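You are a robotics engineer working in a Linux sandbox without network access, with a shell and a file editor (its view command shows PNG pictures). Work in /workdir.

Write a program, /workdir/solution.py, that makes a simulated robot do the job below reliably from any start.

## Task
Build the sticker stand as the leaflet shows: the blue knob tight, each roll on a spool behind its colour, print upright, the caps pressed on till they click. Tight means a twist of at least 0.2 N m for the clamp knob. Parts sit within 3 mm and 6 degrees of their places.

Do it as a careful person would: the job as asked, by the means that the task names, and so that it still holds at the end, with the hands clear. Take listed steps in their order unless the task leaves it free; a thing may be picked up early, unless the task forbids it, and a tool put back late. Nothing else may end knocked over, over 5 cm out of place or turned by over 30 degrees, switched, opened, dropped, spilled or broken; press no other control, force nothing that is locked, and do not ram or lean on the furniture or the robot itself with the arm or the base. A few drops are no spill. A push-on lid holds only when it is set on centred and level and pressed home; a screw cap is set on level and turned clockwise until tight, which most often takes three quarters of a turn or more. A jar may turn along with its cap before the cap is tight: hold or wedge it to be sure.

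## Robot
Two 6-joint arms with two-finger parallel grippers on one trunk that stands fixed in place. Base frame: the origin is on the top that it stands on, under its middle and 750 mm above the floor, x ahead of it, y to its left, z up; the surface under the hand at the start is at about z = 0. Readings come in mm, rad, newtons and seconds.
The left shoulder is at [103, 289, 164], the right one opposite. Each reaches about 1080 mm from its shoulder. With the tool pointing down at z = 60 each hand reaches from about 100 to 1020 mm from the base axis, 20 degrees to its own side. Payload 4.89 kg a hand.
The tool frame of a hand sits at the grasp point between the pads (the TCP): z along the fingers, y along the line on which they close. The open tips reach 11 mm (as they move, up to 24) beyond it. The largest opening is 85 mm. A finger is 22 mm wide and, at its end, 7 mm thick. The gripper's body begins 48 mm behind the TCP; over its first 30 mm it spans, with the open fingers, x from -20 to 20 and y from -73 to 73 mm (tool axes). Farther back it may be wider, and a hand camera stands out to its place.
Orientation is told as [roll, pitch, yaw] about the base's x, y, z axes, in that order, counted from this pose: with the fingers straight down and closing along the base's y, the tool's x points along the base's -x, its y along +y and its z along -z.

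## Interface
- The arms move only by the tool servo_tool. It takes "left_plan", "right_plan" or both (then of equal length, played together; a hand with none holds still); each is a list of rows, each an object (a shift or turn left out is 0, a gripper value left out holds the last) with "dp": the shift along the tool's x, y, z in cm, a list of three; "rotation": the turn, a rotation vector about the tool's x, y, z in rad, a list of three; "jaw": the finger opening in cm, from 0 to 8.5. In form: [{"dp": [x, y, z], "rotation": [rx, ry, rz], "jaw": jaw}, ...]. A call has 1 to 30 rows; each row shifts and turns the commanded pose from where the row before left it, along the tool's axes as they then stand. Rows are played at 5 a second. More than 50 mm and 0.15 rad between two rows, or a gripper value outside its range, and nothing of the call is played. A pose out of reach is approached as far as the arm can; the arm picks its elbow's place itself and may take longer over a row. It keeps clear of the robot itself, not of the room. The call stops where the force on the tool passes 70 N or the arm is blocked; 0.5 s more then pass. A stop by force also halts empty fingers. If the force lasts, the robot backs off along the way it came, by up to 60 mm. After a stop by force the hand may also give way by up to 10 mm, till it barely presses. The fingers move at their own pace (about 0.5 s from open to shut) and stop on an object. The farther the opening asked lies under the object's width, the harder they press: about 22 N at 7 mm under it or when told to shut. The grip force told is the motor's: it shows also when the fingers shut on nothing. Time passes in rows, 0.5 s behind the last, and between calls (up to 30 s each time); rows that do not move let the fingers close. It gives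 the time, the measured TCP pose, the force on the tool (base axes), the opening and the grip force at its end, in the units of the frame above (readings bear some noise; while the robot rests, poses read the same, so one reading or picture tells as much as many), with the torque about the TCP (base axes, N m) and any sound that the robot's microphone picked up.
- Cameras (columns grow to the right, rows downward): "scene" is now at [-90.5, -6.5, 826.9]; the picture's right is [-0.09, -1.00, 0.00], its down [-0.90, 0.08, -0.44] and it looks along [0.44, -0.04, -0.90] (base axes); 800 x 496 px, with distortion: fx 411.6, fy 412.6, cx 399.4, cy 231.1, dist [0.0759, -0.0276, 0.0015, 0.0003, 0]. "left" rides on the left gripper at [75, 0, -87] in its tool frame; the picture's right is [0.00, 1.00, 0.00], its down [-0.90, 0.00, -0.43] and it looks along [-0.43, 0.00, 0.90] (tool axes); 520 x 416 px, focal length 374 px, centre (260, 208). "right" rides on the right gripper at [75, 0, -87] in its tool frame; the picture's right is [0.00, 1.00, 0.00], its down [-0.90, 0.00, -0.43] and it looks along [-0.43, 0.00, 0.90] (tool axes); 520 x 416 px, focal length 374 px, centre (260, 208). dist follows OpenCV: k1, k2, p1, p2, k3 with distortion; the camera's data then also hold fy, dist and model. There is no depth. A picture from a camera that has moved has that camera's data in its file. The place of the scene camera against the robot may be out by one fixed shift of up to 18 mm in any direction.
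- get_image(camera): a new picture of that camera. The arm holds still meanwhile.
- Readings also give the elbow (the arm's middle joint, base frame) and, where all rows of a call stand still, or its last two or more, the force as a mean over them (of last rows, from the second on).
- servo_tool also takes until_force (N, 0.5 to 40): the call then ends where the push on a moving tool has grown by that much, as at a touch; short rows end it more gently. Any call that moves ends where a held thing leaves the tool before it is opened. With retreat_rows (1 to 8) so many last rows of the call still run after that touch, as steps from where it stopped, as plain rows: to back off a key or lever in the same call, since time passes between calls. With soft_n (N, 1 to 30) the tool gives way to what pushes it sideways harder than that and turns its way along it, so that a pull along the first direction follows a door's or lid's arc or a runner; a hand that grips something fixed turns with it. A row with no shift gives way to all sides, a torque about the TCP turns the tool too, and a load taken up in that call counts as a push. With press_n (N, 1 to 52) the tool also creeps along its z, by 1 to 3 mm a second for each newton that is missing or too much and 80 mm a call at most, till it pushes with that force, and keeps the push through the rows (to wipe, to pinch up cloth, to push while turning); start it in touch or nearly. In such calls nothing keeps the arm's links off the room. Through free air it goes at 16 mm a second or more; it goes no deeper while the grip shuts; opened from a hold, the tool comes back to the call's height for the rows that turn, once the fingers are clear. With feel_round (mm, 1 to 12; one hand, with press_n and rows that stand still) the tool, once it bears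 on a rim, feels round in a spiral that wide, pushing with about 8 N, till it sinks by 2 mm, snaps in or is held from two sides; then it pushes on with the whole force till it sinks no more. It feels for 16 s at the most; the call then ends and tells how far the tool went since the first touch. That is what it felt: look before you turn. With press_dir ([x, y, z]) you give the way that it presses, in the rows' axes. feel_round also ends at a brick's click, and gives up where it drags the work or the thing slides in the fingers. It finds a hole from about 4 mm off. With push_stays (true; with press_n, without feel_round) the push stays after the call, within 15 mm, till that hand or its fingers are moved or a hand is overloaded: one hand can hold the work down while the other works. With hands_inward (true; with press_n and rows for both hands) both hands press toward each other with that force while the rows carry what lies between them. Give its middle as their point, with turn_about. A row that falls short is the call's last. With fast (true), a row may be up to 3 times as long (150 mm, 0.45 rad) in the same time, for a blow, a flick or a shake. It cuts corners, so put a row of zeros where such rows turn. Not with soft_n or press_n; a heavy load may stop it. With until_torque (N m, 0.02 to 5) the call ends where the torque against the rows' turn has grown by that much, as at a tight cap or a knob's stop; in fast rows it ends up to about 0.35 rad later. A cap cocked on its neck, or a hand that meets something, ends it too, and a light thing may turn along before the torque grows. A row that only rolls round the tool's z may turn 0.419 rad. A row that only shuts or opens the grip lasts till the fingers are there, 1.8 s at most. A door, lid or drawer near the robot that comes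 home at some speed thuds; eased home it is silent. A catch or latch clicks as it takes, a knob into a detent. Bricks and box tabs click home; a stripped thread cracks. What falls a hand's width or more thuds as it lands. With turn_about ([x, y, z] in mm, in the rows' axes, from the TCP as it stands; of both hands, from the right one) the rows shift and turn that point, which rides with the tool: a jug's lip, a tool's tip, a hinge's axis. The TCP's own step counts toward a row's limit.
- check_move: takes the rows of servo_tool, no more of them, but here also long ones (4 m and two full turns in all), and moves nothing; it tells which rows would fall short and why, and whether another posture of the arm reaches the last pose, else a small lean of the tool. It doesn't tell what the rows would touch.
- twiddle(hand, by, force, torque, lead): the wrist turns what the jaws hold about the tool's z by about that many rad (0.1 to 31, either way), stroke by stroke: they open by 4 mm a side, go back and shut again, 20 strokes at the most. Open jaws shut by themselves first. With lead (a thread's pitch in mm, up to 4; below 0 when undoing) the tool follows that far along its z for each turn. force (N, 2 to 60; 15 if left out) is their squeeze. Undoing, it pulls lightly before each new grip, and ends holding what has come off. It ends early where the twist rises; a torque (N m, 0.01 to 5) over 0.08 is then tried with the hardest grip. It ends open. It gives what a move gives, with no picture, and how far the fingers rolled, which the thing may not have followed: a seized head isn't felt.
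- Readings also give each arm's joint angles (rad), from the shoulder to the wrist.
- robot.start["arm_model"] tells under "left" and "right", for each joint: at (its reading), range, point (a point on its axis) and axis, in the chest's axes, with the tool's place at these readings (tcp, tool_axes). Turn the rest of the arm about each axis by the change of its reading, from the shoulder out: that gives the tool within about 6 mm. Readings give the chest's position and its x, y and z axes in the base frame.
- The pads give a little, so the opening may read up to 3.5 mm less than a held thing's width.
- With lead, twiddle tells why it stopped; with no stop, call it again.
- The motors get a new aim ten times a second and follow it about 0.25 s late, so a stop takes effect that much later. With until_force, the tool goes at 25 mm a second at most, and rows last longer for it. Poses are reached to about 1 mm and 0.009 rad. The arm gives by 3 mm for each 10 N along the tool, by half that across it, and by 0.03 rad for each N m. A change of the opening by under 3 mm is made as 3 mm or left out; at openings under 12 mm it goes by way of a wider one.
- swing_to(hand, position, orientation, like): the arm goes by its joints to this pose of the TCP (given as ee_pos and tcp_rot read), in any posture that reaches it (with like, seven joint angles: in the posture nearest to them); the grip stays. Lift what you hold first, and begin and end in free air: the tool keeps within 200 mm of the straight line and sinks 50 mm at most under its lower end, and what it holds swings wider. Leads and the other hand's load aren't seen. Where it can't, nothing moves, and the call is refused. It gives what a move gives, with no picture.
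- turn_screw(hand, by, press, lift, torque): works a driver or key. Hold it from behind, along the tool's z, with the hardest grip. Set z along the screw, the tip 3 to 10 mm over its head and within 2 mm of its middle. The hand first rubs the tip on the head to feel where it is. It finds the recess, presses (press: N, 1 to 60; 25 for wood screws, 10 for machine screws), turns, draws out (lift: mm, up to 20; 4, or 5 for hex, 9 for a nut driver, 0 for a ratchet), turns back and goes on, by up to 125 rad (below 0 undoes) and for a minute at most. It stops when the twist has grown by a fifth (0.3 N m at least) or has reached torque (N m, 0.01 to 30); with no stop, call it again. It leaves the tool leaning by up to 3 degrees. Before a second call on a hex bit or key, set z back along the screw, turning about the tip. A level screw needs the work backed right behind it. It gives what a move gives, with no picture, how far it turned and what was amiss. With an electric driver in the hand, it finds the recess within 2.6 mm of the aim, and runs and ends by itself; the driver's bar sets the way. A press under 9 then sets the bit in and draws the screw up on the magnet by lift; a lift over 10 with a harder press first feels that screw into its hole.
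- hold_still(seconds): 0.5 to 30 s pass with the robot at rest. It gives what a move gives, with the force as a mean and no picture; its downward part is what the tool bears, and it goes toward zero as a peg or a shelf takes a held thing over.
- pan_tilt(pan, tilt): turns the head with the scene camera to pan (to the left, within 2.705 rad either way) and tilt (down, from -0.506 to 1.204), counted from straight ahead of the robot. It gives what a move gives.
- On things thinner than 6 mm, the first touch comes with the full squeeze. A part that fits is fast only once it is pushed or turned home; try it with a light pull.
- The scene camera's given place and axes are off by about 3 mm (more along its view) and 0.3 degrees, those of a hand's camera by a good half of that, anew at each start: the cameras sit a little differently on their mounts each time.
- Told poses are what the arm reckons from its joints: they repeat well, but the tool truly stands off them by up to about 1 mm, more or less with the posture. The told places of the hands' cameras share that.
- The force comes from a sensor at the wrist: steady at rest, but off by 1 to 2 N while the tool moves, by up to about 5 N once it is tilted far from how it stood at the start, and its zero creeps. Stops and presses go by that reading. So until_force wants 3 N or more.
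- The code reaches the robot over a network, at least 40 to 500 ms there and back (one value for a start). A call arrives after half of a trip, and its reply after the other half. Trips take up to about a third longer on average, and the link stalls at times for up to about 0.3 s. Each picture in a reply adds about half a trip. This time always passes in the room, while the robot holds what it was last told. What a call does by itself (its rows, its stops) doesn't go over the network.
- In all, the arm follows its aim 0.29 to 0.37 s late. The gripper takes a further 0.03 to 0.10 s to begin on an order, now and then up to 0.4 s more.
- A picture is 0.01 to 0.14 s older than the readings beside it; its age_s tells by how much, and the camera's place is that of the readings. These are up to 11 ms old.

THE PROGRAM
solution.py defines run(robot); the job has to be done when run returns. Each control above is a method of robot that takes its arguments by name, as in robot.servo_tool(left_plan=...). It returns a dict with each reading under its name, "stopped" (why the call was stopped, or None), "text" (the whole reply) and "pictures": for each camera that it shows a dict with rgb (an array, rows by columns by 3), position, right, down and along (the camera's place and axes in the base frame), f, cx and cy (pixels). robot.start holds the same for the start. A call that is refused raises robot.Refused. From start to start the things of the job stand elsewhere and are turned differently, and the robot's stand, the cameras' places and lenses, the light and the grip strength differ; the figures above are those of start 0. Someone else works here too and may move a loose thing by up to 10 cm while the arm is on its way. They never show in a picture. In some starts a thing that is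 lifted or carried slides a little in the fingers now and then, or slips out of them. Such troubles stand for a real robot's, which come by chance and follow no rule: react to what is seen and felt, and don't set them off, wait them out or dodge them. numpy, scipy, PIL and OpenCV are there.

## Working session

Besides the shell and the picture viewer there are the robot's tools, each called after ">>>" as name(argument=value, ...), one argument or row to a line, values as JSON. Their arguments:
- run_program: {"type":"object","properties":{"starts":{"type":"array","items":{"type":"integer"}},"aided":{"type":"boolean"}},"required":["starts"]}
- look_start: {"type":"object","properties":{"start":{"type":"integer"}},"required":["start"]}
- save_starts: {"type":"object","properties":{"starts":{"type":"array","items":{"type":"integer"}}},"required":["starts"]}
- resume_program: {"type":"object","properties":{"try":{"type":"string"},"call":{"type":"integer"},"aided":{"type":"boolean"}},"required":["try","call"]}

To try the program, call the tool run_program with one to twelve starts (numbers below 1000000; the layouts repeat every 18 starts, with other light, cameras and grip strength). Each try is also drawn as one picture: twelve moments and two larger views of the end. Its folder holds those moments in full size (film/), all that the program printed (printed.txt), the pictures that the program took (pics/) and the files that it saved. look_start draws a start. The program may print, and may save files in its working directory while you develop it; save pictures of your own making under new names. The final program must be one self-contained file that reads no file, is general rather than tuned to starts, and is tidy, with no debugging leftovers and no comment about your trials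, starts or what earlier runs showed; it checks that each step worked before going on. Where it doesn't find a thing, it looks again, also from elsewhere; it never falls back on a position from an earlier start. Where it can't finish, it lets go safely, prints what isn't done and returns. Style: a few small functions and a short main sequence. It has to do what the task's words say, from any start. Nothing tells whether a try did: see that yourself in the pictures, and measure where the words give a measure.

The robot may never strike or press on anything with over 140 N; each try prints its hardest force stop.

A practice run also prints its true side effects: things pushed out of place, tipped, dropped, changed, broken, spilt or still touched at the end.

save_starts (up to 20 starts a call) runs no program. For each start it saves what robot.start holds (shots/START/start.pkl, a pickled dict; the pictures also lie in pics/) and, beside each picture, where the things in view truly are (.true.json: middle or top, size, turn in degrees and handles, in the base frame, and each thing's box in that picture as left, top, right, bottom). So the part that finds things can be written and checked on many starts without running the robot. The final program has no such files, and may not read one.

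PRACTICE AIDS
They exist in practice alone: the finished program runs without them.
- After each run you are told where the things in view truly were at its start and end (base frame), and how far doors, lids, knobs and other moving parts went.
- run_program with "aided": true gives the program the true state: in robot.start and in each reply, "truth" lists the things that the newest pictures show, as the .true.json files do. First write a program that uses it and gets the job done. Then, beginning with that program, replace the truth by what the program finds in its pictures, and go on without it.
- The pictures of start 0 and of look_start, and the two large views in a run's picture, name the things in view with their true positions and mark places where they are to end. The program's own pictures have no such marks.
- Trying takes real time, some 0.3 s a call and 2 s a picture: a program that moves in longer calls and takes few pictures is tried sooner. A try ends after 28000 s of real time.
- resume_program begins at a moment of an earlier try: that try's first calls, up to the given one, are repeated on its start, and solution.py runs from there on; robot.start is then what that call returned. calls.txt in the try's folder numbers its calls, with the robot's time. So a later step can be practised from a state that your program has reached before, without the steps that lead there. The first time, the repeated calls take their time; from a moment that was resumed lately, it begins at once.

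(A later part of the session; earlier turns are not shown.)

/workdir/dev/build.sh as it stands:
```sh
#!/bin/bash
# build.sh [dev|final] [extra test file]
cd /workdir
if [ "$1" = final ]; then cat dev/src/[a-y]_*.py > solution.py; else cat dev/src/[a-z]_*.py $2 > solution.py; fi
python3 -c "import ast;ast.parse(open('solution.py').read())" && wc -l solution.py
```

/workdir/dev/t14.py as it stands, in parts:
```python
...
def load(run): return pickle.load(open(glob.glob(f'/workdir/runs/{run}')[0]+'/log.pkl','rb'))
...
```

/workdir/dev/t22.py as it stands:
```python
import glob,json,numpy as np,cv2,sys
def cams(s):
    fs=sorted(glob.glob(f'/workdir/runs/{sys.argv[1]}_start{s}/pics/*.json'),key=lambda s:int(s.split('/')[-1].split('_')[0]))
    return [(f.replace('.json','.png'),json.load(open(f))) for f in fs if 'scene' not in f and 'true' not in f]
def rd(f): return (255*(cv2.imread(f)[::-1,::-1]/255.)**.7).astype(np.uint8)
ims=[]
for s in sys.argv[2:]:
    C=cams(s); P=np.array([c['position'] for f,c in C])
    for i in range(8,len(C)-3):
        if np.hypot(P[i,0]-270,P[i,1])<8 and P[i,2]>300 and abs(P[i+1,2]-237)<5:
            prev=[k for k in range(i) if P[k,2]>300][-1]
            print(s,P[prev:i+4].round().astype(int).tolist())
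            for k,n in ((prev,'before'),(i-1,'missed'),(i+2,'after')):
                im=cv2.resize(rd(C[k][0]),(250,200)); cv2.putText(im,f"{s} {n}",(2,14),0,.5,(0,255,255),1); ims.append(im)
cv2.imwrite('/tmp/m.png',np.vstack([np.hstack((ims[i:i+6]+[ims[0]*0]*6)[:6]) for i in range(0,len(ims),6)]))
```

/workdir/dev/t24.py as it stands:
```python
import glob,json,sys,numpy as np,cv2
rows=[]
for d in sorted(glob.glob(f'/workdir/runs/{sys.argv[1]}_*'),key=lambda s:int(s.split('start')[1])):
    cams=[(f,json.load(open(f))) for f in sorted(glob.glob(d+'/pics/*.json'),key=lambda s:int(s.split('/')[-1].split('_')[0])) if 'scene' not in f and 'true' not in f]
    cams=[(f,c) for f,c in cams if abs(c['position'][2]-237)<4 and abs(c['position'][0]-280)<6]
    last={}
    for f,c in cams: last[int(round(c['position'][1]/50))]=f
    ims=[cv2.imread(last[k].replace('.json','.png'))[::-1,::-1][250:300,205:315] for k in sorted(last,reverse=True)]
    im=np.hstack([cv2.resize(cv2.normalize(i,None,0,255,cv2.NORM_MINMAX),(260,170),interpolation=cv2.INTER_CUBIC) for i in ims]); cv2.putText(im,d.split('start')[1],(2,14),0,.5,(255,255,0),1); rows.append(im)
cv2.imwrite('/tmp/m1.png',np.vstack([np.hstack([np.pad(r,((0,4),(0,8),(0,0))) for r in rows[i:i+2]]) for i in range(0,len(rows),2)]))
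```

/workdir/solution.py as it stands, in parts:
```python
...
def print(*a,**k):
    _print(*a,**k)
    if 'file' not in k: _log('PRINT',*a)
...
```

>>> run_program(
  starts=[2031,2032,2033,2034,2035],
)

```text
start 2031: the program ran to its end; ended at 1296 s after 651 calls; force stops 0; side effects: none; picture: runs/063_start2031/film.png
truly, at the start (base frame, mm): roll spool middle [360.0, 150.0, 32.0], turned -90.0 degrees; red sticker roll middle [370.0, -436.0, 28.0], turned -2.0 degrees; roll spool middle [235.0, 155.0, 32.0], turned -90.0 degrees; yellow sticker roll middle [285.0, -325.0, 28.0], turned -90.0 degrees; roll spool middle [300.0, 260.0, 32.0], turned -90.0 degrees; green sticker roll middle [380.0, -325.0, 28.0], turned -90.0 degrees; guide bar middle [188.0, -90.0, 34.0], turned -90.0 degrees; spindle cap middle [200.0, -325.0, 19.0], turned -90.0 degrees; spindle cap middle [205.0, -400.0, 19.0], turned -90.0 degrees; spindle cap middle [289.0, -414.0, 19.0], turned 52.0 degrees; clamp knob middle [194.0, 237.0, 17.0], turned -4.0 degrees; leaflet middle [545.0, -90.0, 133.0], turned -90.0 degrees; sticker stand base middle [320.0, -90.0, 45.0], turned -90.0 degrees; sticker kit board middle [295.0, -90.0, 19.0], turned -90.0 degrees
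truly, at the end (base frame, mm): roll spool middle [360.0, 150.0, 32.0], turned -90.0 degrees; red sticker roll middle [370.0, -436.0, 28.0], turned -2.0 degrees; roll spool middle [278.0, 182.0, 32.0], turned -90.0 degrees; yellow sticker roll middle [285.0, -325.0, 28.0], turned -90.0 degrees; roll spool middle [300.0, 260.0, 32.0], turned -90.0 degrees; green sticker roll middle [380.0, -325.0, 28.0], turned -90.0 degrees; guide bar middle [265.0, -91.0, 46.0], turned -89.0 degrees; spindle cap middle [355.0, -190.0, 81.0], turned 42.0 degrees; spindle cap middle [205.0, -400.0, 19.0], turned -90.0 degrees; spindle cap middle [289.0, -414.0, 19.0], turned 52.0 degrees; clamp knob middle [265.0, -90.0, 41.0], turned -131.0 degrees; leaflet middle [545.0, -90.0, 133.0], turned -90.0 degrees; sticker stand base middle [320.0, -90.0, 45.0], turned -90.0 degrees; sticker kit board middle [295.0, -90.0, 19.0], turned -90.0 degrees
TILT clamp knob 0
TILT clamp knob 92
TILT clamp knob 180
clamp knob: it has to be set down and gripped anew
clamp knob: it has to be set down and gripped anew
clamp knob ON
TILT cap 0
TILT cap 119
TILT cap 119
TILT cap 119
cap: it has to be set down and gripped anew
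cap: it is not where it was
cap: the fingers met something
cap: the fingers missed it
cap: it is not where it was
cap: the fingers met something
cap: the fingers missed it
cap: it has to be set down and gripped anew
cap ON

start 2032: the program ran to its end; ended at 791 s after 440 calls; force stops 0; side effects: none; picture: runs/063_start2032/film.png
truly, at the start (base frame, mm): roll spool middle [360.0, 200.0, 32.0], turned -90.0 degrees; red sticker roll middle [377.0, -366.0, 28.0], turned 35.0 degrees; roll spool middle [235.0, 205.0, 32.0], turned -90.0 degrees; yellow sticker roll middle [285.0, -275.0, 28.0], turned -90.0 degrees; roll spool middle [300.0, 310.0, 32.0], turned -90.0 degrees; green sticker roll middle [380.0, -275.0, 28.0], turned -90.0 degrees; guide bar middle [105.0, -6.0, 26.0], turned -94.0 degrees; spindle cap middle [200.0, -275.0, 19.0], turned -90.0 degrees; spindle cap middle [205.0, -350.0, 19.0], turned -90.0 degrees; spindle cap middle [280.0, -365.0, 19.0], turned -90.0 degrees; clamp knob middle [200.0, 295.0, 17.0], turned -90.0 degrees; leaflet middle [545.0, -40.0, 133.0], turned -90.0 degrees; sticker stand base middle [320.0, -40.0, 45.0], turned -90.0 degrees; sticker kit board middle [295.0, -40.0, 19.0], turned -90.0 degrees
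truly, at the end (base frame, mm): roll spool middle [360.0, 200.0, 32.0], turned -90.0 degrees; red sticker roll middle [377.0, -366.0, 28.0], turned 35.0 degrees; roll spool middle [235.0, 205.0, 32.0], turned -90.0 degrees; yellow sticker roll middle [285.0, -275.0, 28.0], turned -90.0 degrees; roll spool middle [300.0, 310.0, 32.0], turned -90.0 degrees; green sticker roll middle [380.0, -275.0, 28.0], turned -90.0 degrees; guide bar middle [264.0, -40.0, 46.0], turned -90.0 degrees; spindle cap middle [355.0, -140.0, 81.0], turned -30.0 degrees; spindle cap middle [205.0, -350.0, 19.0], turned -90.0 degrees; spindle cap middle [280.0, -365.0, 19.0], turned -90.0 degrees; clamp knob middle [264.0, -40.0, 41.0], turned 168.0 degrees; leaflet middle [545.0, -40.0, 133.0], turned -90.0 degrees; sticker stand base middle [319.0, -40.0, 45.0], turned -90.0 degrees; sticker kit board middle [295.0, -40.0, 19.0], turned -90.0 degrees
TILT clamp knob 0
TILT clamp knob 92
TILT clamp knob 180
clamp knob: it has to be set down and gripped anew
clamp knob: it has to be set down and gripped anew
clamp knob ON
TILT cap 0
TILT cap 122
TILT cap 119
TILT cap 119
cap: it has to be set down and gripped anew
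cap ON

start 2033: the program ran to its end; ended at 1715 s after 1410 calls; force stops 0; side effects: none; picture: runs/063_start2033/film.png
truly, at the start (base frame, mm): roll spool middle [360.0, 200.0, 32.0], turned -90.0 degrees; red sticker roll middle [365.0, -370.0, 28.0], turned -90.0 degrees; roll spool middle [235.0, 205.0, 32.0], turned -90.0 degrees; yellow sticker roll middle [276.0, -287.0, 28.0], turned 103.0 degrees; roll spool middle [300.0, 310.0, 32.0], turned -90.0 degrees; green sticker roll middle [374.0, -268.0, 28.0], turned -170.0 degrees; guide bar middle [115.0, -21.0, 26.0], turned -94.0 degrees; spindle cap middle [200.0, -275.0, 19.0], turned -90.0 degrees; spindle cap middle [205.0, -350.0, 19.0], turned -90.0 degrees; spindle cap middle [267.0, -378.0, 19.0], turned 32.0 degrees; leaflet middle [545.0, -40.0, 133.0], turned -90.0 degrees; sticker stand base middle [320.0, -40.0, 45.0], turned -90.0 degrees; sticker kit board middle [295.0, -40.0, 19.0], turned -90.0 degrees
truly, at the end (base frame, mm): roll spool middle [360.0, 200.0, 32.0], turned -90.0 degrees; red sticker roll middle [365.0, -370.0, 28.0], turned -90.0 degrees; roll spool middle [235.0, 205.0, 32.0], turned -90.0 degrees; yellow sticker roll middle [276.0, -287.0, 28.0], turned 103.0 degrees; roll spool middle [300.0, 310.0, 32.0], turned -90.0 degrees; green sticker roll middle [374.0, -268.0, 28.0], turned -170.0 degrees; guide bar middle [265.0, -41.0, 46.0], turned -90.0 degrees; spindle cap middle [355.0, -140.0, 81.0], turned 78.0 degrees; spindle cap middle [205.0, -350.0, 19.0], turned -90.0 degrees; spindle cap middle [267.0, -378.0, 19.0], turned 32.0 degrees; clamp knob middle [192.0, 365.0, 24.0], turned -8.0 degrees; leaflet middle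 [545.0, -40.0, 133.0], turned -90.0 degrees; sticker stand base middle [320.0, -40.0, 45.0], turned -90.0 degrees; sticker kit board middle [295.0, -40.0, 19.0], turned -90.0 degrees
TILT clamp knob 0
topple it is not where it was
TILT clamp knob 89
topple there is no way to grip it
not seen
clamp knob: there is no way to grip it
clamp knob: there is no way to grip it
clamp knob: there is no way to grip it
clamp knob: there is no way to grip it
clamp knob: there is no way to grip it
clamp knob: there is no way to grip it
clamp knob: there is no way to grip it
clamp knob: there is no way to grip it
clamp knob: there is no way to grip it
clamp knob: there is no way to grip it
clamp knob: there is no way to grip it
clamp knob: there is no way to grip it
FAILED the clamp knob could not be fitted
TILT cap 0
TILT cap 177
cap: it has to be set down and gripped anew
cap: there is no way to grip it
cap: there is no way to grip it
cap: there is no way to grip it
cap: there is no way to grip it
cap: there is no way to grip it
cap: there is no way to grip it
cap: there is no way to grip it
cap: it has to be set down and gripped anew
cap ON

start 2034: the program ran to its end; ended at 922 s after 458 calls; force stops 0; side effects: none; picture: runs/063_start2034/film.png
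truly, at the start (base frame, mm): roll spool middle [360.0, 200.0, 32.0], turned -90.0 degrees; red sticker roll middle [365.0, -370.0, 28.0], turned -90.0 degrees; roll spool middle [235.0, 205.0, 32.0], turned -90.0 degrees; yellow sticker roll middle [285.0, -275.0, 28.0], turned -90.0 degrees; roll spool middle [300.0, 310.0, 32.0], turned -90.0 degrees; green sticker roll middle [380.0, -275.0, 28.0], turned -90.0 degrees; guide bar middle [188.0, -40.0, 34.0], turned -90.0 degrees; spindle cap middle [200.0, -275.0, 19.0], turned -90.0 degrees; spindle cap middle [205.0, -350.0, 19.0], turned -90.0 degrees; spindle cap middle [280.0, -365.0, 19.0], turned -90.0 degrees; clamp knob middle [200.0, 295.0, 17.0], turned -90.0 degrees; leaflet middle [545.0, -40.0, 133.0], turned -90.0 degrees; sticker stand base middle [320.0, -40.0, 45.0], turned -90.0 degrees; sticker kit board middle [295.0, -40.0, 19.0], turned -90.0 degrees
truly, at the end (base frame, mm): roll spool middle [360.0, 200.0, 32.0], turned -90.0 degrees; red sticker roll middle [365.0, -370.0, 28.0], turned -90.0 degrees; roll spool middle [235.0, 205.0, 32.0], turned -90.0 degrees; yellow sticker roll middle [285.0, -275.0, 28.0], turned -90.0 degrees; roll spool middle [300.0, 310.0, 32.0], turned -90.0 degrees; green sticker roll middle [380.0, -275.0, 28.0], turned -90.0 degrees; guide bar middle [265.0, -40.0, 46.0], turned -90.0 degrees; spindle cap middle [355.0, -140.0, 81.0], turned 5.0 degrees; spindle cap middle [205.0, -350.0, 19.0], turned -90.0 degrees; spindle cap middle [280.0, -365.0, 19.0], turned -90.0 degrees; clamp knob middle [265.0, -40.0, 41.0], turned -156.0 degrees; leaflet middle [545.0, -40.0, 133.0], turned -90.0 degrees; sticker stand base middle [320.0, -40.0, 45.0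], turned -90.0 degrees; sticker kit board middle [295.0, -40.0, 19.0], turned -90.0 degrees
TILT clamp knob 0
topple it is not where it was
TILT clamp knob 0
TILT clamp knob 92
TILT clamp knob 180
clamp knob: it has to be set down and gripped anew
clamp knob: it has to be set down and gripped anew
clamp knob ON
TILT cap 0
TILT cap 119
TILT cap 119
TILT cap 119
cap: it has to be set down and gripped anew
cap ON

start 2035: the program ran to its end; ended at 980 s after 495 calls; force stops 0; side effects: none; picture: runs/063_start2035/film.png
truly, at the start (base frame, mm): roll spool middle [360.0, 200.0, 32.0], turned -90.0 degrees; red sticker roll middle [365.0, -370.0, 28.0], turned -90.0 degrees; roll spool middle [235.0, 205.0, 32.0], turned -90.0 degrees; yellow sticker roll middle [285.0, -275.0, 28.0], turned -90.0 degrees; roll spool middle [300.0, 310.0, 32.0], turned -90.0 degrees; green sticker roll middle [380.0, -275.0, 28.0], turned -90.0 degrees; guide bar middle [188.0, -40.0, 34.0], turned -90.0 degrees; spindle cap middle [200.0, -275.0, 19.0], turned -90.0 degrees; spindle cap middle [280.0, -365.0, 19.0], turned -90.0 degrees; clamp knob middle [200.0, 295.0, 17.0], turned -90.0 degrees
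truly, at the end (base frame, mm): roll spool middle [360.0, 200.0, 32.0], turned -90.0 degrees; red sticker roll middle [365.0, -370.0, 28.0], turned -90.0 degrees; roll spool middle [235.0, 205.0, 32.0], turned -90.0 degrees; yellow sticker roll middle [285.0, -275.0, 28.0], turned -90.0 degrees; roll spool middle [300.0, 310.0, 32.0], turned -90.0 degrees; green sticker roll middle [380.0, -275.0, 28.0], turned -90.0 degrees; guide bar middle [264.0, -40.0, 46.0], turned -90.0 degrees; spindle cap middle [355.0, -140.0, 81.0], turned 32.0 degrees; spindle cap middle [205.0, -350.0, 19.0], turned -90.0 degrees; spindle cap middle [280.0, -365.0, 19.0], turned -90.0 degrees; clamp knob middle [265.0, -40.0, 41.0], turned 58.0 degrees; leaflet middle [545.0, -40.0, 133.0], turned -90.0 degrees; sticker stand base middle [320.0, -40.0, 45.0], turned -90.0 degrees; sticker kit board middle [295.0, -40.0, 19.0], turned -90.0 degrees
TILT clamp knob 0
TILT clamp knob 92
TILT clamp knob 180
clamp knob: it has to be set down and gripped anew
clamp knob: it has to be set down and gripped anew
clamp knob: it has to be set down and gripped anew
clamp knob: it has to be set down and gripped anew
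clamp knob ON
TILT cap 0
TILT cap 119
TILT cap 119
TILT cap 118
cap: it has to be set down and gripped anew
cap ON
```

```bash
cd /workdir; grep -c "leant on" runs/063_*/log.txt; f=runs/063_start2033/log.txt; n=$(grep -n "clamp knob: there is no way" $f | sed -n 2p | cut -d: -f1); m=$(grep -n "clamp knob: there is no way" $f | sed -n 1p | cut -d: -f1); sed -n "$m,${n}p" $f | grep "unreach\|survey\| 670\|follow" | cut -c1-130 | head -50; echo; n=$(grep -n "cap: there is no way" $f | sed -n 2p | cut -d: -f1); m=$(grep -n "cap: there is no way" $f | sed -n 1p | cut -d: -f1); sed -n "$m,${n}p" $f | grep "unreach\|survey\| 670\|follow" | cut -c1-130 | head -40;  grep -n "survey.*spool" runs/063_start2031/log.txt | cut -c1-150 | head -8
```

```text
runs/063_start2031/log.txt:0
runs/063_start2032/log.txt:0
runs/063_start2033/log.txt:0
runs/063_start2034/log.txt:0
runs/063_start2035/log.txt:0
  follow clamp knob LOST [268.69 -39.89  37.9 ] tilt 0.6 yaw -0.0 d [ 3.02 -1.57  2.44] score 0.11
look 24 _lk survey
  survey [300.  -0.] {} spool[235 207   5] spool[361 201   6]
look 25 _lk survey
  survey [191. 356.] {} spool[302 310   3] spool[236 204   4] clamp[191 357  24]t89h82
look 26 _lk survey
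  survey [191. 357.] {'height': 140} spool[300 310   8]t4h-18 clamp[191 356  22]t89h82
[288.1] l go [270 115 670   0   0   0] = None -> [268.7  114.7  670.6   -0.    -0.01  -0.  ] f [-1.6, -0.3, 0.3] w 85.1 
  unreachable [193.66 373.89  33.73   0.    -0.5   -1.71]
  unreachable [194.09 376.93  33.78   0.    -0.5   -1.71]
  unreachable [193.05 369.63  33.66   0.    -0.5   -1.71]
  unreachable [193.21 370.8   34.95   0.    -0.25  -1.71]
  unreachable [193.65 373.84  35.     0.    -0.25  -1.71]
  unreachable [193.66 373.89  33.73  -0.     0.5    1.43]
  unreachable [194.09 376.93  33.78  -0.     0.5    1.43]
  unreachable [192.74 367.51  35.37  -0.     0.    -1.71]
  unreachable [193.18 370.55  35.42  -0.     0.    -1.71]
  unreachable [192.6  366.54  34.89   0.    -0.25  -1.71]
  unreachable [193.21 370.8   34.95  -0.     0.25   1.43]
  unreachable [193.65 373.84  35.    -0.     0.25   1.43]
  unreachable [193.05 369.63  33.66  -0.     0.5    1.43]
  unreachable [192.27 364.21  34.95  -0.     0.25  -1.71]
  unreachable [192.71 367.26  35.    -0.     0.25  -1.71]
  unreachable [192.13 363.25  35.31  -0.     0.    -1.71]
  unreachable [192.74 367.51  35.37   0.    -0.     1.43]
  unreachable [193.18 370.55  35.42   0.    -0.     1.43]
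  unreachable [192.6  366.54  34.89  -0.     0.25   1.43]
  unreachable [191.83 361.13  33.73  -0.     0.5   -1.71]
  unreachable [192.26 364.17  33.78  -0.     0.5   -1.71]
  unreachable [191.66 359.95  34.89  -0.     0.25  -1.71]
  unreachable [192.27 364.21  34.95   0.    -0.25   1.43]
  unreachable [192.71 367.26  35.     0.    -0.25   1.43]
  unreachable [192.13 363.25  35.31   0.    -0.     1.43]
  unreachable [191.21 356.86  33.66  -0.     0.5   -1.71]
  unreachable [191.83 361.13  33.73   0.    -0.5    1.43]
  unreachable [192.26 364.17  33.78   0.    -0.5    1.43]
  unreachable [191.66 359.95  34.89   0.    -0.25   1.43]
  unreachable [191.21 356.86  33.66   0.    -0.5    1.43]
[314.5] r go [ 270 -115  670    0    0    0] = None -> [ 269.8  -114.9   669.6     0.     -0.01   -0.  ] f [0.4, 0.0, -0.5] w 85.1
  unreachable [193.66 373.89  33.73   0.    -0.5   -1.71]
  unreachable [194.09 376.93  33.78   0.    -0.5   -1.71]
  unreachable [193.05 369.63  33.66   0.    -0.5   -1.71]
  unreachable [193.65 373.84  35.     0.    -0.25  -1.71]
  unreachable [193.66 373.89  33.73  -0.     0.5    1.43]
  unreachable [194.09 376.93  33.78  -0.     0.5    1.43]
  unreachable [193.21 370.8   34.95   0.    -0.25  -1.71]
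  unreachable [193.65 373.84  35.    -0.     0.25   1.43]
  unreachable [193.05 369.63  33.66  -0.     0.5    1.43]
  unreachable [193.21 370.8   34.95  -0.     0.25   1.43]
  unreachable [192.6  366.54  34.89   0.    -0.25  -1.71]

  follow cap LOST [ 354.33 -141.51   72.5 ] tilt 2.4 yaw -0.1 d [-0.73 -1.44 -1.95] score 0.05
look 117 _lk survey
  survey [189.  97.] {} spool[361 201   4] spool[236 206   4] cap[230 111  25]t120h-161
look 118 _lk survey
  survey [230. 111.] {'height': 140} spool[236 206   6] cap[230 111  25]t118h-161
  follow cap OK [234.68 113.13  19.57] tilt 115.2 yaw 7.3 d [ 4.54  2.43 -5.53] score 0.51
14:  survey [270   0] {} clamp[192 237   7] spool[233 156   4] guide[187 -90  10] spool[299 261   5]
17:  survey [270 300] {} clamp[191 235   2] spool[299 259   5] spool[234 153   5]
61:  survey [191. 235.] {} clamp[193 237   5] spool[299 260   5] spool[234 154   5] spool[360 150   5]
64:  survey [193. 237.] {'height': 140} clamp[193 237   5] spool[300 260   7]
406:  survey [194.  89.] {} spool[360 151   6] spool[278 183   6] cap[194  88  34]t178h-11
451:  survey [185.  74.] {} spool[361 151   5] cap[227  99  23]t119h164
454:  survey [227.  99.] {'height': 140} spool[360 150   7] cap[225  99  15]t38h166
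478:  survey [208. 103.] {} spool[360 151   6] spool[278 183   6] cap[227  98  23]t119h162
```

```bash
cd /workdir/dev; ./build.sh final; cp -r src old/src_064; awk 'length>120' ../solution.py; grep -n "_log\|pickle\|open(" ../solution.py; diff <(cat old/src_058/[a-y]_*.py) ../solution.py | grep '^>' | cut -c1-130
```

```text
1055 solution.py
>         in_sight = unit(view.camera[:3, 3] - trial[:3, 3]) @ trial[:3, 2] < 0.5
>         return in_sight * view.at(view.tints['yellow'], apply(trial, ring(5, 1.5)[:, :3])).mean() + 0.1 * trial[2, 2]
>     """Whether two things lie at one spot; for two bars that spot is as long as a bar."""
>     return np.linalg.norm(middles[0] - middles[1]) < (145 if thing.part is other.part is BAR else 22)
> LOOKING_AREA = ((0, -500), (400, 500))  # keeps the wrist off the leaflet and the walls
>         """Brings the camera over this spot, or as near to it as the arm can and may, looking straight down."""
>             x, y = LOOKOUTS[0] + share * (np.clip(spot, *LOOKING_AREA) - LOOKOUTS[0])
>     """Grips across the drums, the longest first, fit for standing the part up somewhere else."""
>     for rank, (y, radius, low, high) in enumerate(sorted(part.shape.drums, key=lambda drum: drum[2] - drum[3])):
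>         for share, yaw, lean in product((0.5, 0.75, 0.15), yaws, np.r_[-2:3] / 4):
>                 cost = abs(slant) + 5 * abs(slant - np.clip(slant, *LEAN_LIMITS)) + 1.5 * (share < 0.5) + 4 * rank
>                 choices.append((way - 20 * min(room, 30) + 1000 * (abs(slant - lean) + (slant - lean) ** 2), pose))
>         """Opens as far as the fingers were when they came, draws them out from among the parts and opens wide."""
>         if self.arm.aim[2] < 130:
>             for pose in way_out(self.arm.aim):
>                 self.arm.go(pose)
```

>>> run_program(
  starts=[405000,415001,425002,435003,445004,455005,465006,475007,485008,495012,505013,515014],
)

```text
start 405000: the program ran to its end; ended at 590 s after 337 calls; force stops 0; side effects: none; picture: runs/064_start405000/film.png
truly, at the start (base frame, mm): roll spool middle [360.0, 200.0, 32.0], turned -90.0 degrees; red sticker roll middle [365.0, -370.0, 28.0], turned -90.0 degrees; roll spool middle [235.0, 205.0, 32.0], turned -90.0 degrees; yellow sticker roll middle [285.0, -275.0, 28.0], turned -90.0 degrees; roll spool middle [300.0, 310.0, 32.0], turned -90.0 degrees; green sticker roll middle [380.0, -275.0, 28.0], turned -90.0 degrees; guide bar middle [188.0, -40.0, 34.0], turned -90.0 degrees; spindle cap middle [200.0, -275.0, 19.0], turned -90.0 degrees; spindle cap middle [205.0, -350.0, 19.0], turned -90.0 degrees; spindle cap middle [280.0, -365.0, 19.0], turned -90.0 degrees; clamp knob middle [200.0, 295.0, 17.0], turned -90.0 degrees; leaflet middle [545.0, -40.0, 133.0], turned -90.0 degrees; sticker stand base middle [320.0, -40.0, 45.0], turned -90.0 degrees; sticker kit board middle [295.0, -40.0, 19.0], turned -90.0 degrees
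truly, at the end (base frame, mm): roll spool middle [356.0, -140.0, 47.0], turned -90.0 degrees; red sticker roll middle [356.0, 60.0, 47.0], turned -90.0 degrees; roll spool middle [355.0, -41.0, 47.0], turned -90.0 degrees; yellow sticker roll middle [356.0, -41.0, 47.0], turned -90.0 degrees; roll spool middle [355.0, 60.0, 47.0], turned -90.0 degrees; green sticker roll middle [356.0, -141.0, 47.0], turned -90.0 degrees; guide bar middle [266.0, -41.0, 46.0], turned -90.0 degrees; spindle cap middle [355.0, 60.0, 81.0], turned -90.0 degrees; spindle cap middle [355.0, -140.0, 81.0], turned -69.0 degrees; spindle cap middle [355.0, -40.0, 81.0], turned -90.0 degrees; clamp knob middle [265.0, -40.0, 41.0], turned -139.0 degrees; leaflet middle [545.0, -40.0, 133.0], turned -90.0 degrees; sticker stand base middle [320.0, -40.0, 45.0], turned -90.0 degrees; sticker kit board middle [295.0, -40.0, 19.0], turned -90.0 degrees
The sticker stand is built.

start 415001: the program ran to its end; ended at 659 s after 337 calls; force stops 0; side effects: none; picture: runs/064_start415001/film.png
truly, at the start (base frame, mm): roll spool middle [360.0, 200.0, 32.0], turned -90.0 degrees; red sticker roll middle [365.0, -370.0, 28.0], turned -90.0 degrees; roll spool middle [235.0, 205.0, 32.0], turned -90.0 degrees; yellow sticker roll middle [302.0, -267.0, 28.0], turned -64.0 degrees; roll spool middle [300.0, 310.0, 32.0], turned -90.0 degrees; green sticker roll middle [380.0, -275.0, 28.0], turned -90.0 degrees; guide bar middle [188.0, -40.0, 34.0], turned -90.0 degrees; spindle cap middle [200.0, -275.0, 19.0], turned -90.0 degrees; spindle cap middle [280.0, -365.0, 19.0], turned -90.0 degrees; clamp knob middle [200.0, 295.0, 17.0], turned -90.0 degrees
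truly, at the end (base frame, mm): roll spool middle [355.0, -140.0, 47.0], turned -90.0 degrees; red sticker roll middle [355.0, 59.0, 47.0], turned -90.0 degrees; roll spool middle [355.0, -41.0, 47.0], turned -90.0 degrees; yellow sticker roll middle [356.0, -40.0, 47.0], turned -59.0 degrees; roll spool middle [355.0, 60.0, 47.0], turned -90.0 degrees; green sticker roll middle [355.0, -140.0, 47.0], turned -90.0 degrees; guide bar middle [265.0, -40.0, 46.0], turned -90.0 degrees; spindle cap middle [355.0, 60.0, 81.0], turned -90.0 degrees; spindle cap middle [355.0, -140.0, 81.0], turned -69.0 degrees; spindle cap middle [355.0, -40.0, 81.0], turned -90.0 degrees; clamp knob middle [265.0, -40.0, 41.0], turned -158.0 degrees; leaflet middle [549.0, -53.0, 133.0], turned -89.0 degrees; sticker stand base middle [320.0, -40.0, 45.0], turned -90.0 degrees; sticker kit board middle [295.0, -40.0, 19.0], turned -90.0 degrees
The sticker stand is built.

start 425002: the program ran to its end; ended at 691 s after 378 calls; force stops 0; side effects: none; picture: runs/064_start425002/film.png
truly, at the start (base frame, mm): roll spool middle [360.0, 150.0, 32.0], turned -90.0 degrees; red sticker roll middle [351.0, -408.0, 28.0], turned 2.0 degrees; roll spool middle [235.0, 155.0, 32.0], turned -90.0 degrees; yellow sticker roll middle [285.0, -325.0, 28.0], turned -90.0 degrees; roll spool middle [300.0, 260.0, 32.0], turned -90.0 degrees; green sticker roll middle [380.0, -325.0, 28.0], turned -90.0 degrees; guide bar middle [110.0, -62.0, 26.0], turned -92.0 degrees; spindle cap middle [200.0, -325.0, 19.0], turned -90.0 degrees; spindle cap middle [205.0, -400.0, 19.0], turned -90.0 degrees; spindle cap middle [280.0, -415.0, 19.0], turned -90.0 degrees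; clamp knob middle [200.0, 245.0, 17.0], turned -90.0 degrees; leaflet middle [545.0, -90.0, 133.0], turned -90.0 degrees; sticker stand base middle [320.0, -90.0, 45.0], turned -90.0 degrees; sticker kit board middle [295.0, -90.0, 19.0], turned -90.0 degrees
truly, at the end (base frame, mm): roll spool middle [355.0, -190.0, 47.0], turned -90.0 degrees; red sticker roll middle [355.0, 10.0, 47.0], turned -21.0 degrees; roll spool middle [355.0, -90.0, 47.0], turned -95.0 degrees; yellow sticker roll middle [354.0, -90.0, 47.0], turned -90.0 degrees; roll spool middle [355.0, 9.0, 47.0], turned -90.0 degrees; green sticker roll middle [355.0, -191.0, 47.0], turned -90.0 degrees; guide bar middle [264.0, -90.0, 46.0], turned -90.0 degrees; spindle cap middle [354.0, 10.0, 81.0], turned -44.0 degrees; spindle cap middle [355.0, -190.0, 81.0], turned -138.0 degrees; spindle cap middle [355.0, -90.0, 81.0], turned -90.0 degrees; clamp knob middle [265.0, -91.0, 41.0], turned -125.0 degrees; leaflet middle [545.0, -90.0, 133.0], turned -90.0 degrees; sticker stand base middle [320.0, -91.0, 45.0], turned -90.0 degrees; sticker kit board middle [295.0, -90.0, 19.0], turned -90.0 degrees
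cap: it is not where it was
The sticker stand is built.

start 435003: the program ran to its end; ended at 722 s after 412 calls; force stops 0; side effects: none; picture: runs/064_start435003/film.png
truly, at the start (base frame, mm): roll spool middle [360.0, 150.0, 32.0], turned -90.0 degrees; red sticker roll middle [370.0, -436.0, 28.0], turned -2.0 degrees; roll spool middle [235.0, 155.0, 32.0], turned -90.0 degrees; yellow sticker roll middle [285.0, -325.0, 28.0], turned -90.0 degrees; roll spool middle [300.0, 260.0, 32.0], turned -90.0 degrees; green sticker roll middle [380.0, -325.0, 28.0], turned -90.0 degrees; guide bar middle [188.0, -90.0, 34.0], turned -90.0 degrees; spindle cap middle [200.0, -325.0, 19.0], turned -90.0 degrees; spindle cap middle [205.0, -400.0, 19.0], turned -90.0 degrees; spindle cap middle [289.0, -414.0, 19.0], turned 52.0 degrees; clamp knob middle [194.0, 237.0, 17.0], turned -4.0 degrees; leaflet middle [545.0, -90.0, 133.0], turned -90.0 degrees; sticker stand base middle [320.0, -90.0, 45.0], turned -90.0 degrees; sticker kit board middle [295.0, -90.0, 19.0], turned -90.0 degrees
truly, at the end (base frame, mm): roll spool middle [356.0, -190.0, 47.0], turned -90.0 degrees; red sticker roll middle [355.0, 9.0, 47.0], turned -2.0 degrees; roll spool middle [356.0, -90.0, 47.0], turned -90.0 degrees; yellow sticker roll middle [355.0, -90.0, 47.0], turned -90.0 degrees; roll spool middle [355.0, 9.0, 47.0], turned -93.0 degrees; green sticker roll middle [355.0, -191.0, 47.0], turned -90.0 degrees; guide bar middle [265.0, -90.0, 46.0], turned -90.0 degrees; spindle cap middle [355.0, 10.0, 81.0], turned -90.0 degrees; spindle cap middle [355.0, -190.0, 81.0], turned 44.0 degrees; spindle cap middle [355.0, -90.0, 81.0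], turned 52.0 degrees; clamp knob middle [265.0, -90.0, 41.0], turned -55.0 degrees; leaflet middle [545.0, -90.0, 133.0], turned -90.0 degrees; sticker stand base middle [320.0, -90.0, 45.0], turned -90.0 degrees; sticker kit board middle [295.0, -90.0, 19.0], turned -90.0 degrees
The sticker stand is built.

start 445004: the program ran to its end; ended at 657 s after 338 calls; force stops 0; side effects: none; picture: runs/064_start445004/film.png
truly, at the start (base frame, mm): roll spool middle [360.0, 200.0, 32.0], turned -90.0 degrees; red sticker roll middle [365.0, -370.0, 28.0], turned -90.0 degrees; roll spool middle [235.0, 205.0, 32.0], turned -90.0 degrees; yellow sticker roll middle [285.0, -275.0, 28.0], turned -90.0 degrees; roll spool middle [300.0, 310.0, 32.0], turned -90.0 degrees; green sticker roll middle [380.0, -275.0, 28.0], turned -90.0 degrees; guide bar middle [188.0, -40.0, 34.0], turned -90.0 degrees; spindle cap middle [200.0, -275.0, 19.0], turned -90.0 degrees; spindle cap middle [205.0, -350.0, 19.0], turned -90.0 degrees; spindle cap middle [280.0, -365.0, 19.0], turned -90.0 degrees; clamp knob middle [200.0, 295.0, 17.0], turned -90.0 degrees; leaflet middle [545.0, -40.0, 133.0], turned -90.0 degrees; sticker stand base middle [320.0, -40.0, 45.0], turned -90.0 degrees; sticker kit board middle [295.0, -40.0, 19.0], turned -90.0 degrees
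truly, at the end (base frame, mm): roll spool middle [355.0, -141.0, 47.0], turned -90.0 degrees; red sticker roll middle [355.0, 60.0, 47.0], turned -93.0 degrees; roll spool middle [355.0, -41.0, 47.0], turned -90.0 degrees; yellow sticker roll middle [355.0, -40.0, 47.0], turned -90.0 degrees; roll spool middle [355.0, 60.0, 47.0], turned -90.0 degrees; green sticker roll middle [355.0, -141.0, 47.0], turned -90.0 degrees; guide bar middle [264.0, -41.0, 46.0], turned -90.0 degrees; spindle cap middle [355.0, 59.0, 81.0], turned -90.0 degrees; spindle cap middle [355.0, -141.0, 81.0], turned -68.0 degrees; spindle cap middle [355.0, -41.0, 81.0], turned -90.0 degrees; clamp knob middle [265.0, -41.0, 41.0], turned -123.0 degrees; leaflet middle [545.0, -40.0, 133.0], turned -90.0 degrees; sticker stand base middle [320.0, -41.0, 45.0], turned -90.0 degrees; sticker kit board middle [295.0, -40.0, 19.0], turned -90.0 degrees
The sticker stand is built.

start 455005: the program ran to its end; ended at 605 s after 337 calls; force stops 0; side effects: none; picture: runs/064_start455005/film.png
truly, at the start (base frame, mm): roll spool middle [360.0, 200.0, 32.0], turned -90.0 degrees; red sticker roll middle [365.0, -370.0, 28.0], turned -90.0 degrees; roll spool middle [235.0, 205.0, 32.0], turned -90.0 degrees; yellow sticker roll middle [285.0, -275.0, 28.0], turned -90.0 degrees; roll spool middle [300.0, 310.0, 32.0], turned -90.0 degrees; green sticker roll middle [380.0, -275.0, 28.0], turned -90.0 degrees; guide bar middle [188.0, -40.0, 34.0], turned -90.0 degrees; spindle cap middle [200.0, -275.0, 19.0], turned -90.0 degrees; spindle cap middle [280.0, -365.0, 19.0], turned -90.0 degrees; clamp knob middle [200.0, 295.0, 17.0], turned -90.0 degrees
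truly, at the end (base frame, mm): roll spool middle [355.0, -140.0, 47.0], turned -90.0 degrees; red sticker roll middle [355.0, 61.0, 47.0], turned -90.0 degrees; roll spool middle [355.0, -40.0, 47.0], turned -90.0 degrees; yellow sticker roll middle [355.0, -40.0, 47.0], turned -90.0 degrees; roll spool middle [355.0, 60.0, 47.0], turned -90.0 degrees; green sticker roll middle [355.0, -140.0, 47.0], turned -90.0 degrees; guide bar middle [264.0, -41.0, 46.0], turned -90.0 degrees; spindle cap middle [354.0, 60.0, 81.0], turned -90.0 degrees; spindle cap middle [355.0, -140.0, 81.0], turned -68.0 degrees; spindle cap middle [355.0, -40.0, 81.0], turned -90.0 degrees; clamp knob middle [265.0, -41.0, 41.0], turned -136.0 degrees; leaflet middle [545.0, -40.0, 133.0], turned -90.0 degrees; sticker stand base middle [320.0, -40.0, 45.0], turned -90.0 degrees; sticker kit board middle [295.0, -40.0, 19.0], turned -90.0 degrees
The sticker stand is built.

start 465006: the program ran to its end; ended at 595 s after 342 calls; force stops 0; side effects: none; picture: runs/064_start465006/film.png
truly, at the start (base frame, mm): roll spool middle [360.0, 150.0, 32.0], turned -90.0 degrees; red sticker roll middle [365.0, -420.0, 28.0], turned -90.0 degrees; roll spool middle [235.0, 155.0, 32.0], turned -90.0 degrees; yellow sticker roll middle [285.0, -325.0, 28.0], turned -90.0 degrees; roll spool middle [300.0, 260.0, 32.0], turned -90.0 degrees; green sticker roll middle [380.0, -325.0, 28.0], turned -90.0 degrees; guide bar middle [188.0, -90.0, 34.0], turned -90.0 degrees; spindle cap middle [200.0, -325.0, 19.0], turned -90.0 degrees; spindle cap middle [205.0, -400.0, 19.0], turned -90.0 degrees; spindle cap middle [280.0, -415.0, 19.0], turned -90.0 degrees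; clamp knob middle [200.0, 245.0, 17.0], turned -90.0 degrees; leaflet middle [545.0, -90.0, 133.0], turned -90.0 degrees; sticker stand base middle [320.0, -90.0, 45.0], turned -90.0 degrees; sticker kit board middle [295.0, -90.0, 19.0], turned -90.0 degrees
truly, at the end (base frame, mm): roll spool middle [355.0, -190.0, 47.0], turned -90.0 degrees; red sticker roll middle [355.0, 10.0, 47.0], turned -90.0 degrees; roll spool middle [354.0, -90.0, 47.0], turned -90.0 degrees; yellow sticker roll middle [355.0, -90.0, 47.0], turned -90.0 degrees; roll spool middle [355.0, 10.0, 47.0], turned -90.0 degrees; green sticker roll middle [355.0, -190.0, 47.0], turned -90.0 degrees; guide bar middle [264.0, -91.0, 46.0], turned -90.0 degrees; spindle cap middle [354.0, 10.0, 81.0], turned -90.0 degrees; spindle cap middle [355.0, -190.0, 81.0], turned -136.0 degrees; spindle cap middle [354.0, -90.0, 81.0], turned -90.0 degrees; clamp knob middle [264.0, -90.0, 41.0], turned -120.0 degrees; leaflet middle [545.0, -90.0, 133.0], turned -90.0 degrees; sticker stand base middle [319.0, -90.0, 45.0], turned -90.0 degrees; sticker kit board middle [295.0, -90.0, 19.0], turned -90.0 degrees
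The sticker stand is built.

start 475007: the program ran to its end; ended at 629 s after 361 calls; force stops 0; side effects: none; picture: runs/064_start475007/film.png
truly, at the start (base frame, mm): roll spool middle [360.0, 200.0, 32.0], turned -90.0 degrees; red sticker roll middle [365.0, -370.0, 28.0], turned -90.0 degrees; roll spool middle [235.0, 205.0, 32.0], turned -90.0 degrees; yellow sticker roll middle [285.0, -275.0, 28.0], turned -90.0 degrees; roll spool middle [300.0, 310.0, 32.0], turned -90.0 degrees; green sticker roll middle [380.0, -275.0, 28.0], turned -90.0 degrees; guide bar middle [133.0, 26.0, 32.0], turned 105.0 degrees; spindle cap middle [200.0, -275.0, 19.0], turned -90.0 degrees; spindle cap middle [205.0, -350.0, 19.0], turned -90.0 degrees; spindle cap middle [280.0, -365.0, 19.0], turned -90.0 degrees; clamp knob middle [215.0, 304.0, 17.0], turned -96.0 degrees; leaflet middle [549.0, -21.0, 133.0], turned -91.0 degrees; sticker stand base middle [320.0, -40.0, 45.0], turned -90.0 degrees; sticker kit board middle [295.0, -40.0, 19.0], turned -90.0 degrees
truly, at the end (base frame, mm): roll spool middle [355.0, -140.0, 47.0], turned -90.0 degrees; red sticker roll middle [355.0, 60.0, 47.0], turned -90.0 degrees; roll spool middle [355.0, -40.0, 47.0], turned -90.0 degrees; yellow sticker roll middle [356.0, -40.0, 47.0], turned -90.0 degrees; roll spool middle [355.0, 60.0, 47.0], turned -90.0 degrees; green sticker roll middle [356.0, -140.0, 47.0], turned -90.0 degrees; guide bar middle [265.0, -40.0, 46.0], turned 90.0 degrees; spindle cap middle [355.0, 60.0, 81.0], turned -90.0 degrees; spindle cap middle [355.0, -140.0, 81.0], turned -68.0 degrees; spindle cap middle [355.0, -40.0, 81.0], turned -90.0 degrees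; clamp knob middle [265.0, -40.0, 41.0], turned -135.0 degrees; leaflet middle [549.0, -21.0, 133.0], turned -91.0 degrees; sticker stand base middle [320.0, -40.0, 45.0], turned -90.0 degrees; sticker kit board middle [295.0, -40.0, 19.0], turned -90.0 degrees
clamp knob: it is not where it was
The sticker stand is built.

start 485008: the program ran to its end; ended at 719 s after 396 calls; force stops 0; side effects: none; picture: runs/064_start485008/film.png
truly, at the start (base frame, mm): roll spool middle [360.0, 200.0, 32.0], turned -90.0 degrees; red sticker roll middle [377.0, -366.0, 28.0], turned 35.0 degrees; roll spool middle [235.0, 205.0, 32.0], turned -90.0 degrees; yellow sticker roll middle [285.0, -275.0, 28.0], turned -90.0 degrees; roll spool middle [300.0, 310.0, 32.0], turned -90.0 degrees; green sticker roll middle [380.0, -275.0, 28.0], turned -90.0 degrees; guide bar middle [105.0, -6.0, 26.0], turned -94.0 degrees; spindle cap middle [200.0, -275.0, 19.0], turned -90.0 degrees; spindle cap middle [280.0, -365.0, 19.0], turned -90.0 degrees; clamp knob middle [200.0, 295.0, 17.0], turned -90.0 degrees
truly, at the end (base frame, mm): roll spool middle [355.0, -141.0, 47.0], turned -90.0 degrees; red sticker roll middle [355.0, 60.0, 47.0], turned 34.0 degrees; roll spool middle [355.0, -40.0, 47.0], turned -90.0 degrees; yellow sticker roll middle [355.0, -40.0, 47.0], turned -90.0 degrees; roll spool middle [355.0, 60.0, 47.0], turned -90.0 degrees; green sticker roll middle [356.0, -141.0, 47.0], turned -90.0 degrees; guide bar middle [266.0, -41.0, 46.0], turned -90.0 degrees; spindle cap middle [355.0, 60.0, 81.0], turned -90.0 degrees; spindle cap middle [355.0, -140.0, 81.0], turned -68.0 degrees; spindle cap middle [355.0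, -40.0, 81.0], turned -103.0 degrees; clamp knob middle [265.0, -41.0, 41.0], turned -113.0 degrees; leaflet middle [545.0, -40.0, 133.0], turned -90.0 degrees; sticker stand base middle [320.0, -40.0, 45.0], turned -90.0 degrees; sticker kit board middle [295.0, -40.0, 19.0], turned -90.0 degrees
spool: it slipped out of the fingers
cap: it slipped out of the fingers
The sticker stand is built.

start 495012: the program ran to its end; ended at 592 s after 359 calls; force stops 0; side effects: none; picture: runs/064_start495012/film.png
truly, at the start (base frame, mm): roll spool middle [360.0, 150.0, 32.0], turned -90.0 degrees; red sticker roll middle [365.0, -420.0, 28.0], turned -90.0 degrees; roll spool middle [235.0, 155.0, 32.0], turned -90.0 degrees; yellow sticker roll middle [285.0, -325.0, 28.0], turned -90.0 degrees; roll spool middle [300.0, 260.0, 32.0], turned -90.0 degrees; green sticker roll middle [380.0, -325.0, 28.0], turned -90.0 degrees; guide bar middle [188.0, -90.0, 34.0], turned -90.0 degrees; spindle cap middle [200.0, -325.0, 19.0], turned -90.0 degrees; spindle cap middle [205.0, -400.0, 19.0], turned -90.0 degrees; spindle cap middle [280.0, -415.0, 19.0], turned -90.0 degrees; clamp knob middle [200.0, 245.0, 17.0], turned -90.0 degrees; leaflet middle [545.0, -90.0, 133.0], turned -90.0 degrees; sticker stand base middle [320.0, -90.0, 45.0], turned -90.0 degrees; sticker kit board middle [295.0, -90.0, 19.0], turned -90.0 degrees
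truly, at the end (base frame, mm): roll spool middle [355.0, -190.0, 47.0], turned -90.0 degrees; red sticker roll middle [354.0, 10.0, 47.0], turned -90.0 degrees; roll spool middle [355.0, -90.0, 47.0], turned -90.0 degrees; yellow sticker roll middle [355.0, -91.0, 47.0], turned -90.0 degrees; roll spool middle [355.0, 10.0, 47.0], turned -90.0 degrees; green sticker roll middle [355.0, -191.0, 47.0], turned -90.0 degrees; guide bar middle [265.0, -90.0, 46.0], turned -90.0 degrees; spindle cap middle [355.0, 10.0, 81.0], turned -90.0 degrees; spindle cap middle [355.0, -190.0, 81.0], turned 43.0 degrees; spindle cap middle [355.0, -90.0, 81.0], turned -90.0 degrees; clamp knob middle [265.0, -90.0, 41.0], turned -115.0 degrees; leaflet middle [545.0, -90.0, 133.0], turned -90.0 degrees; sticker stand base middle [320.0, -90.0, 45.0], turned -90.0 degrees; sticker kit board middle [295.0, -90.0, 19.0], turned -90.0 degrees
The sticker stand is built.

start 505013: the program ran to its end; ended at 636 s after 337 calls; force stops 0; side effects: none; picture: runs/064_start505013/film.png
truly, at the start (base frame, mm): roll spool middle [360.0, 200.0, 32.0], turned -90.0 degrees; red sticker roll middle [365.0, -370.0, 28.0], turned -90.0 degrees; roll spool middle [235.0, 205.0, 32.0], turned -90.0 degrees; yellow sticker roll middle [285.0, -275.0, 28.0], turned -90.0 degrees; roll spool middle [300.0, 310.0, 32.0], turned -90.0 degrees; green sticker roll middle [380.0, -275.0, 28.0], turned -90.0 degrees; guide bar middle [133.0, 26.0, 32.0], turned 105.0 degrees; spindle cap middle [200.0, -275.0, 19.0], turned -90.0 degrees; spindle cap middle [205.0, -350.0, 19.0], turned -90.0 degrees; spindle cap middle [280.0, -365.0, 19.0], turned -90.0 degrees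; clamp knob middle [215.0, 304.0, 17.0], turned -96.0 degrees; leaflet middle [549.0, -21.0, 133.0], turned -91.0 degrees; sticker stand base middle [320.0, -40.0, 45.0], turned -90.0 degrees; sticker kit board middle [295.0, -40.0, 19.0], turned -90.0 degrees
truly, at the end (base frame, mm): roll spool middle [355.0, -141.0, 47.0], turned -90.0 degrees; red sticker roll middle [355.0, 59.0, 47.0], turned -90.0 degrees; roll spool middle [355.0, -41.0, 47.0], turned -90.0 degrees; yellow sticker roll middle [355.0, -41.0, 47.0], turned -90.0 degrees; roll spool middle [355.0, 60.0, 47.0], turned -90.0 degrees; green sticker roll middle [356.0, -141.0, 47.0], turned -90.0 degrees; guide bar middle [265.0, -41.0, 46.0], turned 90.0 degrees; spindle cap middle [355.0, 59.0, 81.0], turned -90.0 degrees; spindle cap middle [355.0, -141.0, 81.0], turned -68.0 degrees; spindle cap middle [355.0, -41.0, 81.0], turned -90.0 degrees; clamp knob middle [265.0, -41.0, 41.0], turned -128.0 degrees; leaflet middle [549.0, -21.0, 133.0], turned -91.0 degrees; sticker stand base middle [320.0, -41.0, 45.0], turned -90.0 degrees; sticker kit board middle [295.0, -40.0, 19.0], turned -90.0 degrees
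The sticker stand is built.

start 515014: the program ran to its end; ended at 680 s after 344 calls; force stops 0; side effects: none; picture: runs/064_start515014/film.png
truly, at the start (base frame, mm): roll spool middle [360.0, 200.0, 32.0], turned -90.0 degrees; red sticker roll middle [377.0, -366.0, 28.0], turned 35.0 degrees; roll spool middle [235.0, 205.0, 32.0], turned -90.0 degrees; yellow sticker roll middle [285.0, -275.0, 28.0], turned -90.0 degrees; roll spool middle [300.0, 310.0, 32.0], turned -90.0 degrees; green sticker roll middle [380.0, -275.0, 28.0], turned -90.0 degrees; guide bar middle [105.0, -6.0, 26.0], turned -94.0 degrees; spindle cap middle [200.0, -275.0, 19.0], turned -90.0 degrees; spindle cap middle [205.0, -350.0, 19.0], turned -90.0 degrees; spindle cap middle [280.0, -365.0, 19.0], turned -90.0 degrees; clamp knob middle [200.0, 295.0, 17.0], turned -90.0 degrees; leaflet middle [545.0, -40.0, 133.0], turned -90.0 degrees; sticker stand base middle [320.0, -40.0, 45.0], turned -90.0 degrees; sticker kit board middle [295.0, -40.0, 19.0], turned -90.0 degrees
truly, at the end (base frame, mm): roll spool middle [355.0, -141.0, 47.0], turned -90.0 degrees; red sticker roll middle [354.0, 60.0, 47.0], turned 35.0 degrees; roll spool middle [355.0, -40.0, 47.0], turned -90.0 degrees; yellow sticker roll middle [355.0, -40.0, 47.0], turned -90.0 degrees; roll spool middle [355.0, 60.0, 47.0], turned -90.0 degrees; green sticker roll middle [355.0, -140.0, 47.0], turned -90.0 degrees; guide bar middle [264.0, -40.0, 46.0], turned -90.0 degrees; spindle cap middle [355.0, 60.0, 81.0], turned -90.0 degrees; spindle cap middle [355.0, -140.0, 81.0], turned -69.0 degrees; spindle cap middle [355.0, -40.0, 81.0], turned -90.0 degrees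; clamp knob middle [265.0, -41.0, 41.0], turned -123.0 degrees; leaflet middle [545.0, -40.0, 133.0], turned -90.0 degrees; sticker stand base middle [320.0, -40.0, 45.0], turned -90.0 degrees; sticker kit board middle [295.0, -40.0, 19.0], turned -90.0 degrees
The sticker stand is built.
```

```bash
cd /workdir/dev; python3 t24.py 064 | tail -3; python3 t22.py 064 425002 475007 485008 | cut -c1-60; python3 - <<'E'
import glob,json,re
for f in sorted(glob.glob('/workdir/shots/*/pics/000_scene.true.json')):
    s=int(f.split('/')[3])
    if s%18==415001%18:
        d=json.load(open(f)); T=d if isinstance(d,list) else d.get('things',d)
        print(s,[(t['centre'],t['yaw']) for t in T if 'leaflet' in t['name']],[t['centre'] for t in T if 'yellow' in t['name']])
E
diff ../runs/064_start405000/solution.py ../solution.py && echo same
```

```text
425002 [[202, -324, 390], [126, -324, 222], [125, -324, 121]
475007 [[211, 305, 392], [213, 230, 224], [213, 230, 122], [
485008 [[300, 310, 393], [224, 310, 224], [225, 310, 138], [
485008 [[280, -368, 391], [203, -366, 221], [205, -366, 120]
11 [([549.0, -53.0, 133.0], -89.0)] [[302.0, -267.0, 28.0]]
515 [([549.0, -53.0, 133.0], -89.0)] [[302.0, -267.0, 28.0]]
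533 [([549.0, -53.0, 133.0], -89.0)] [[302.0, -267.0, 28.0]]
same
```

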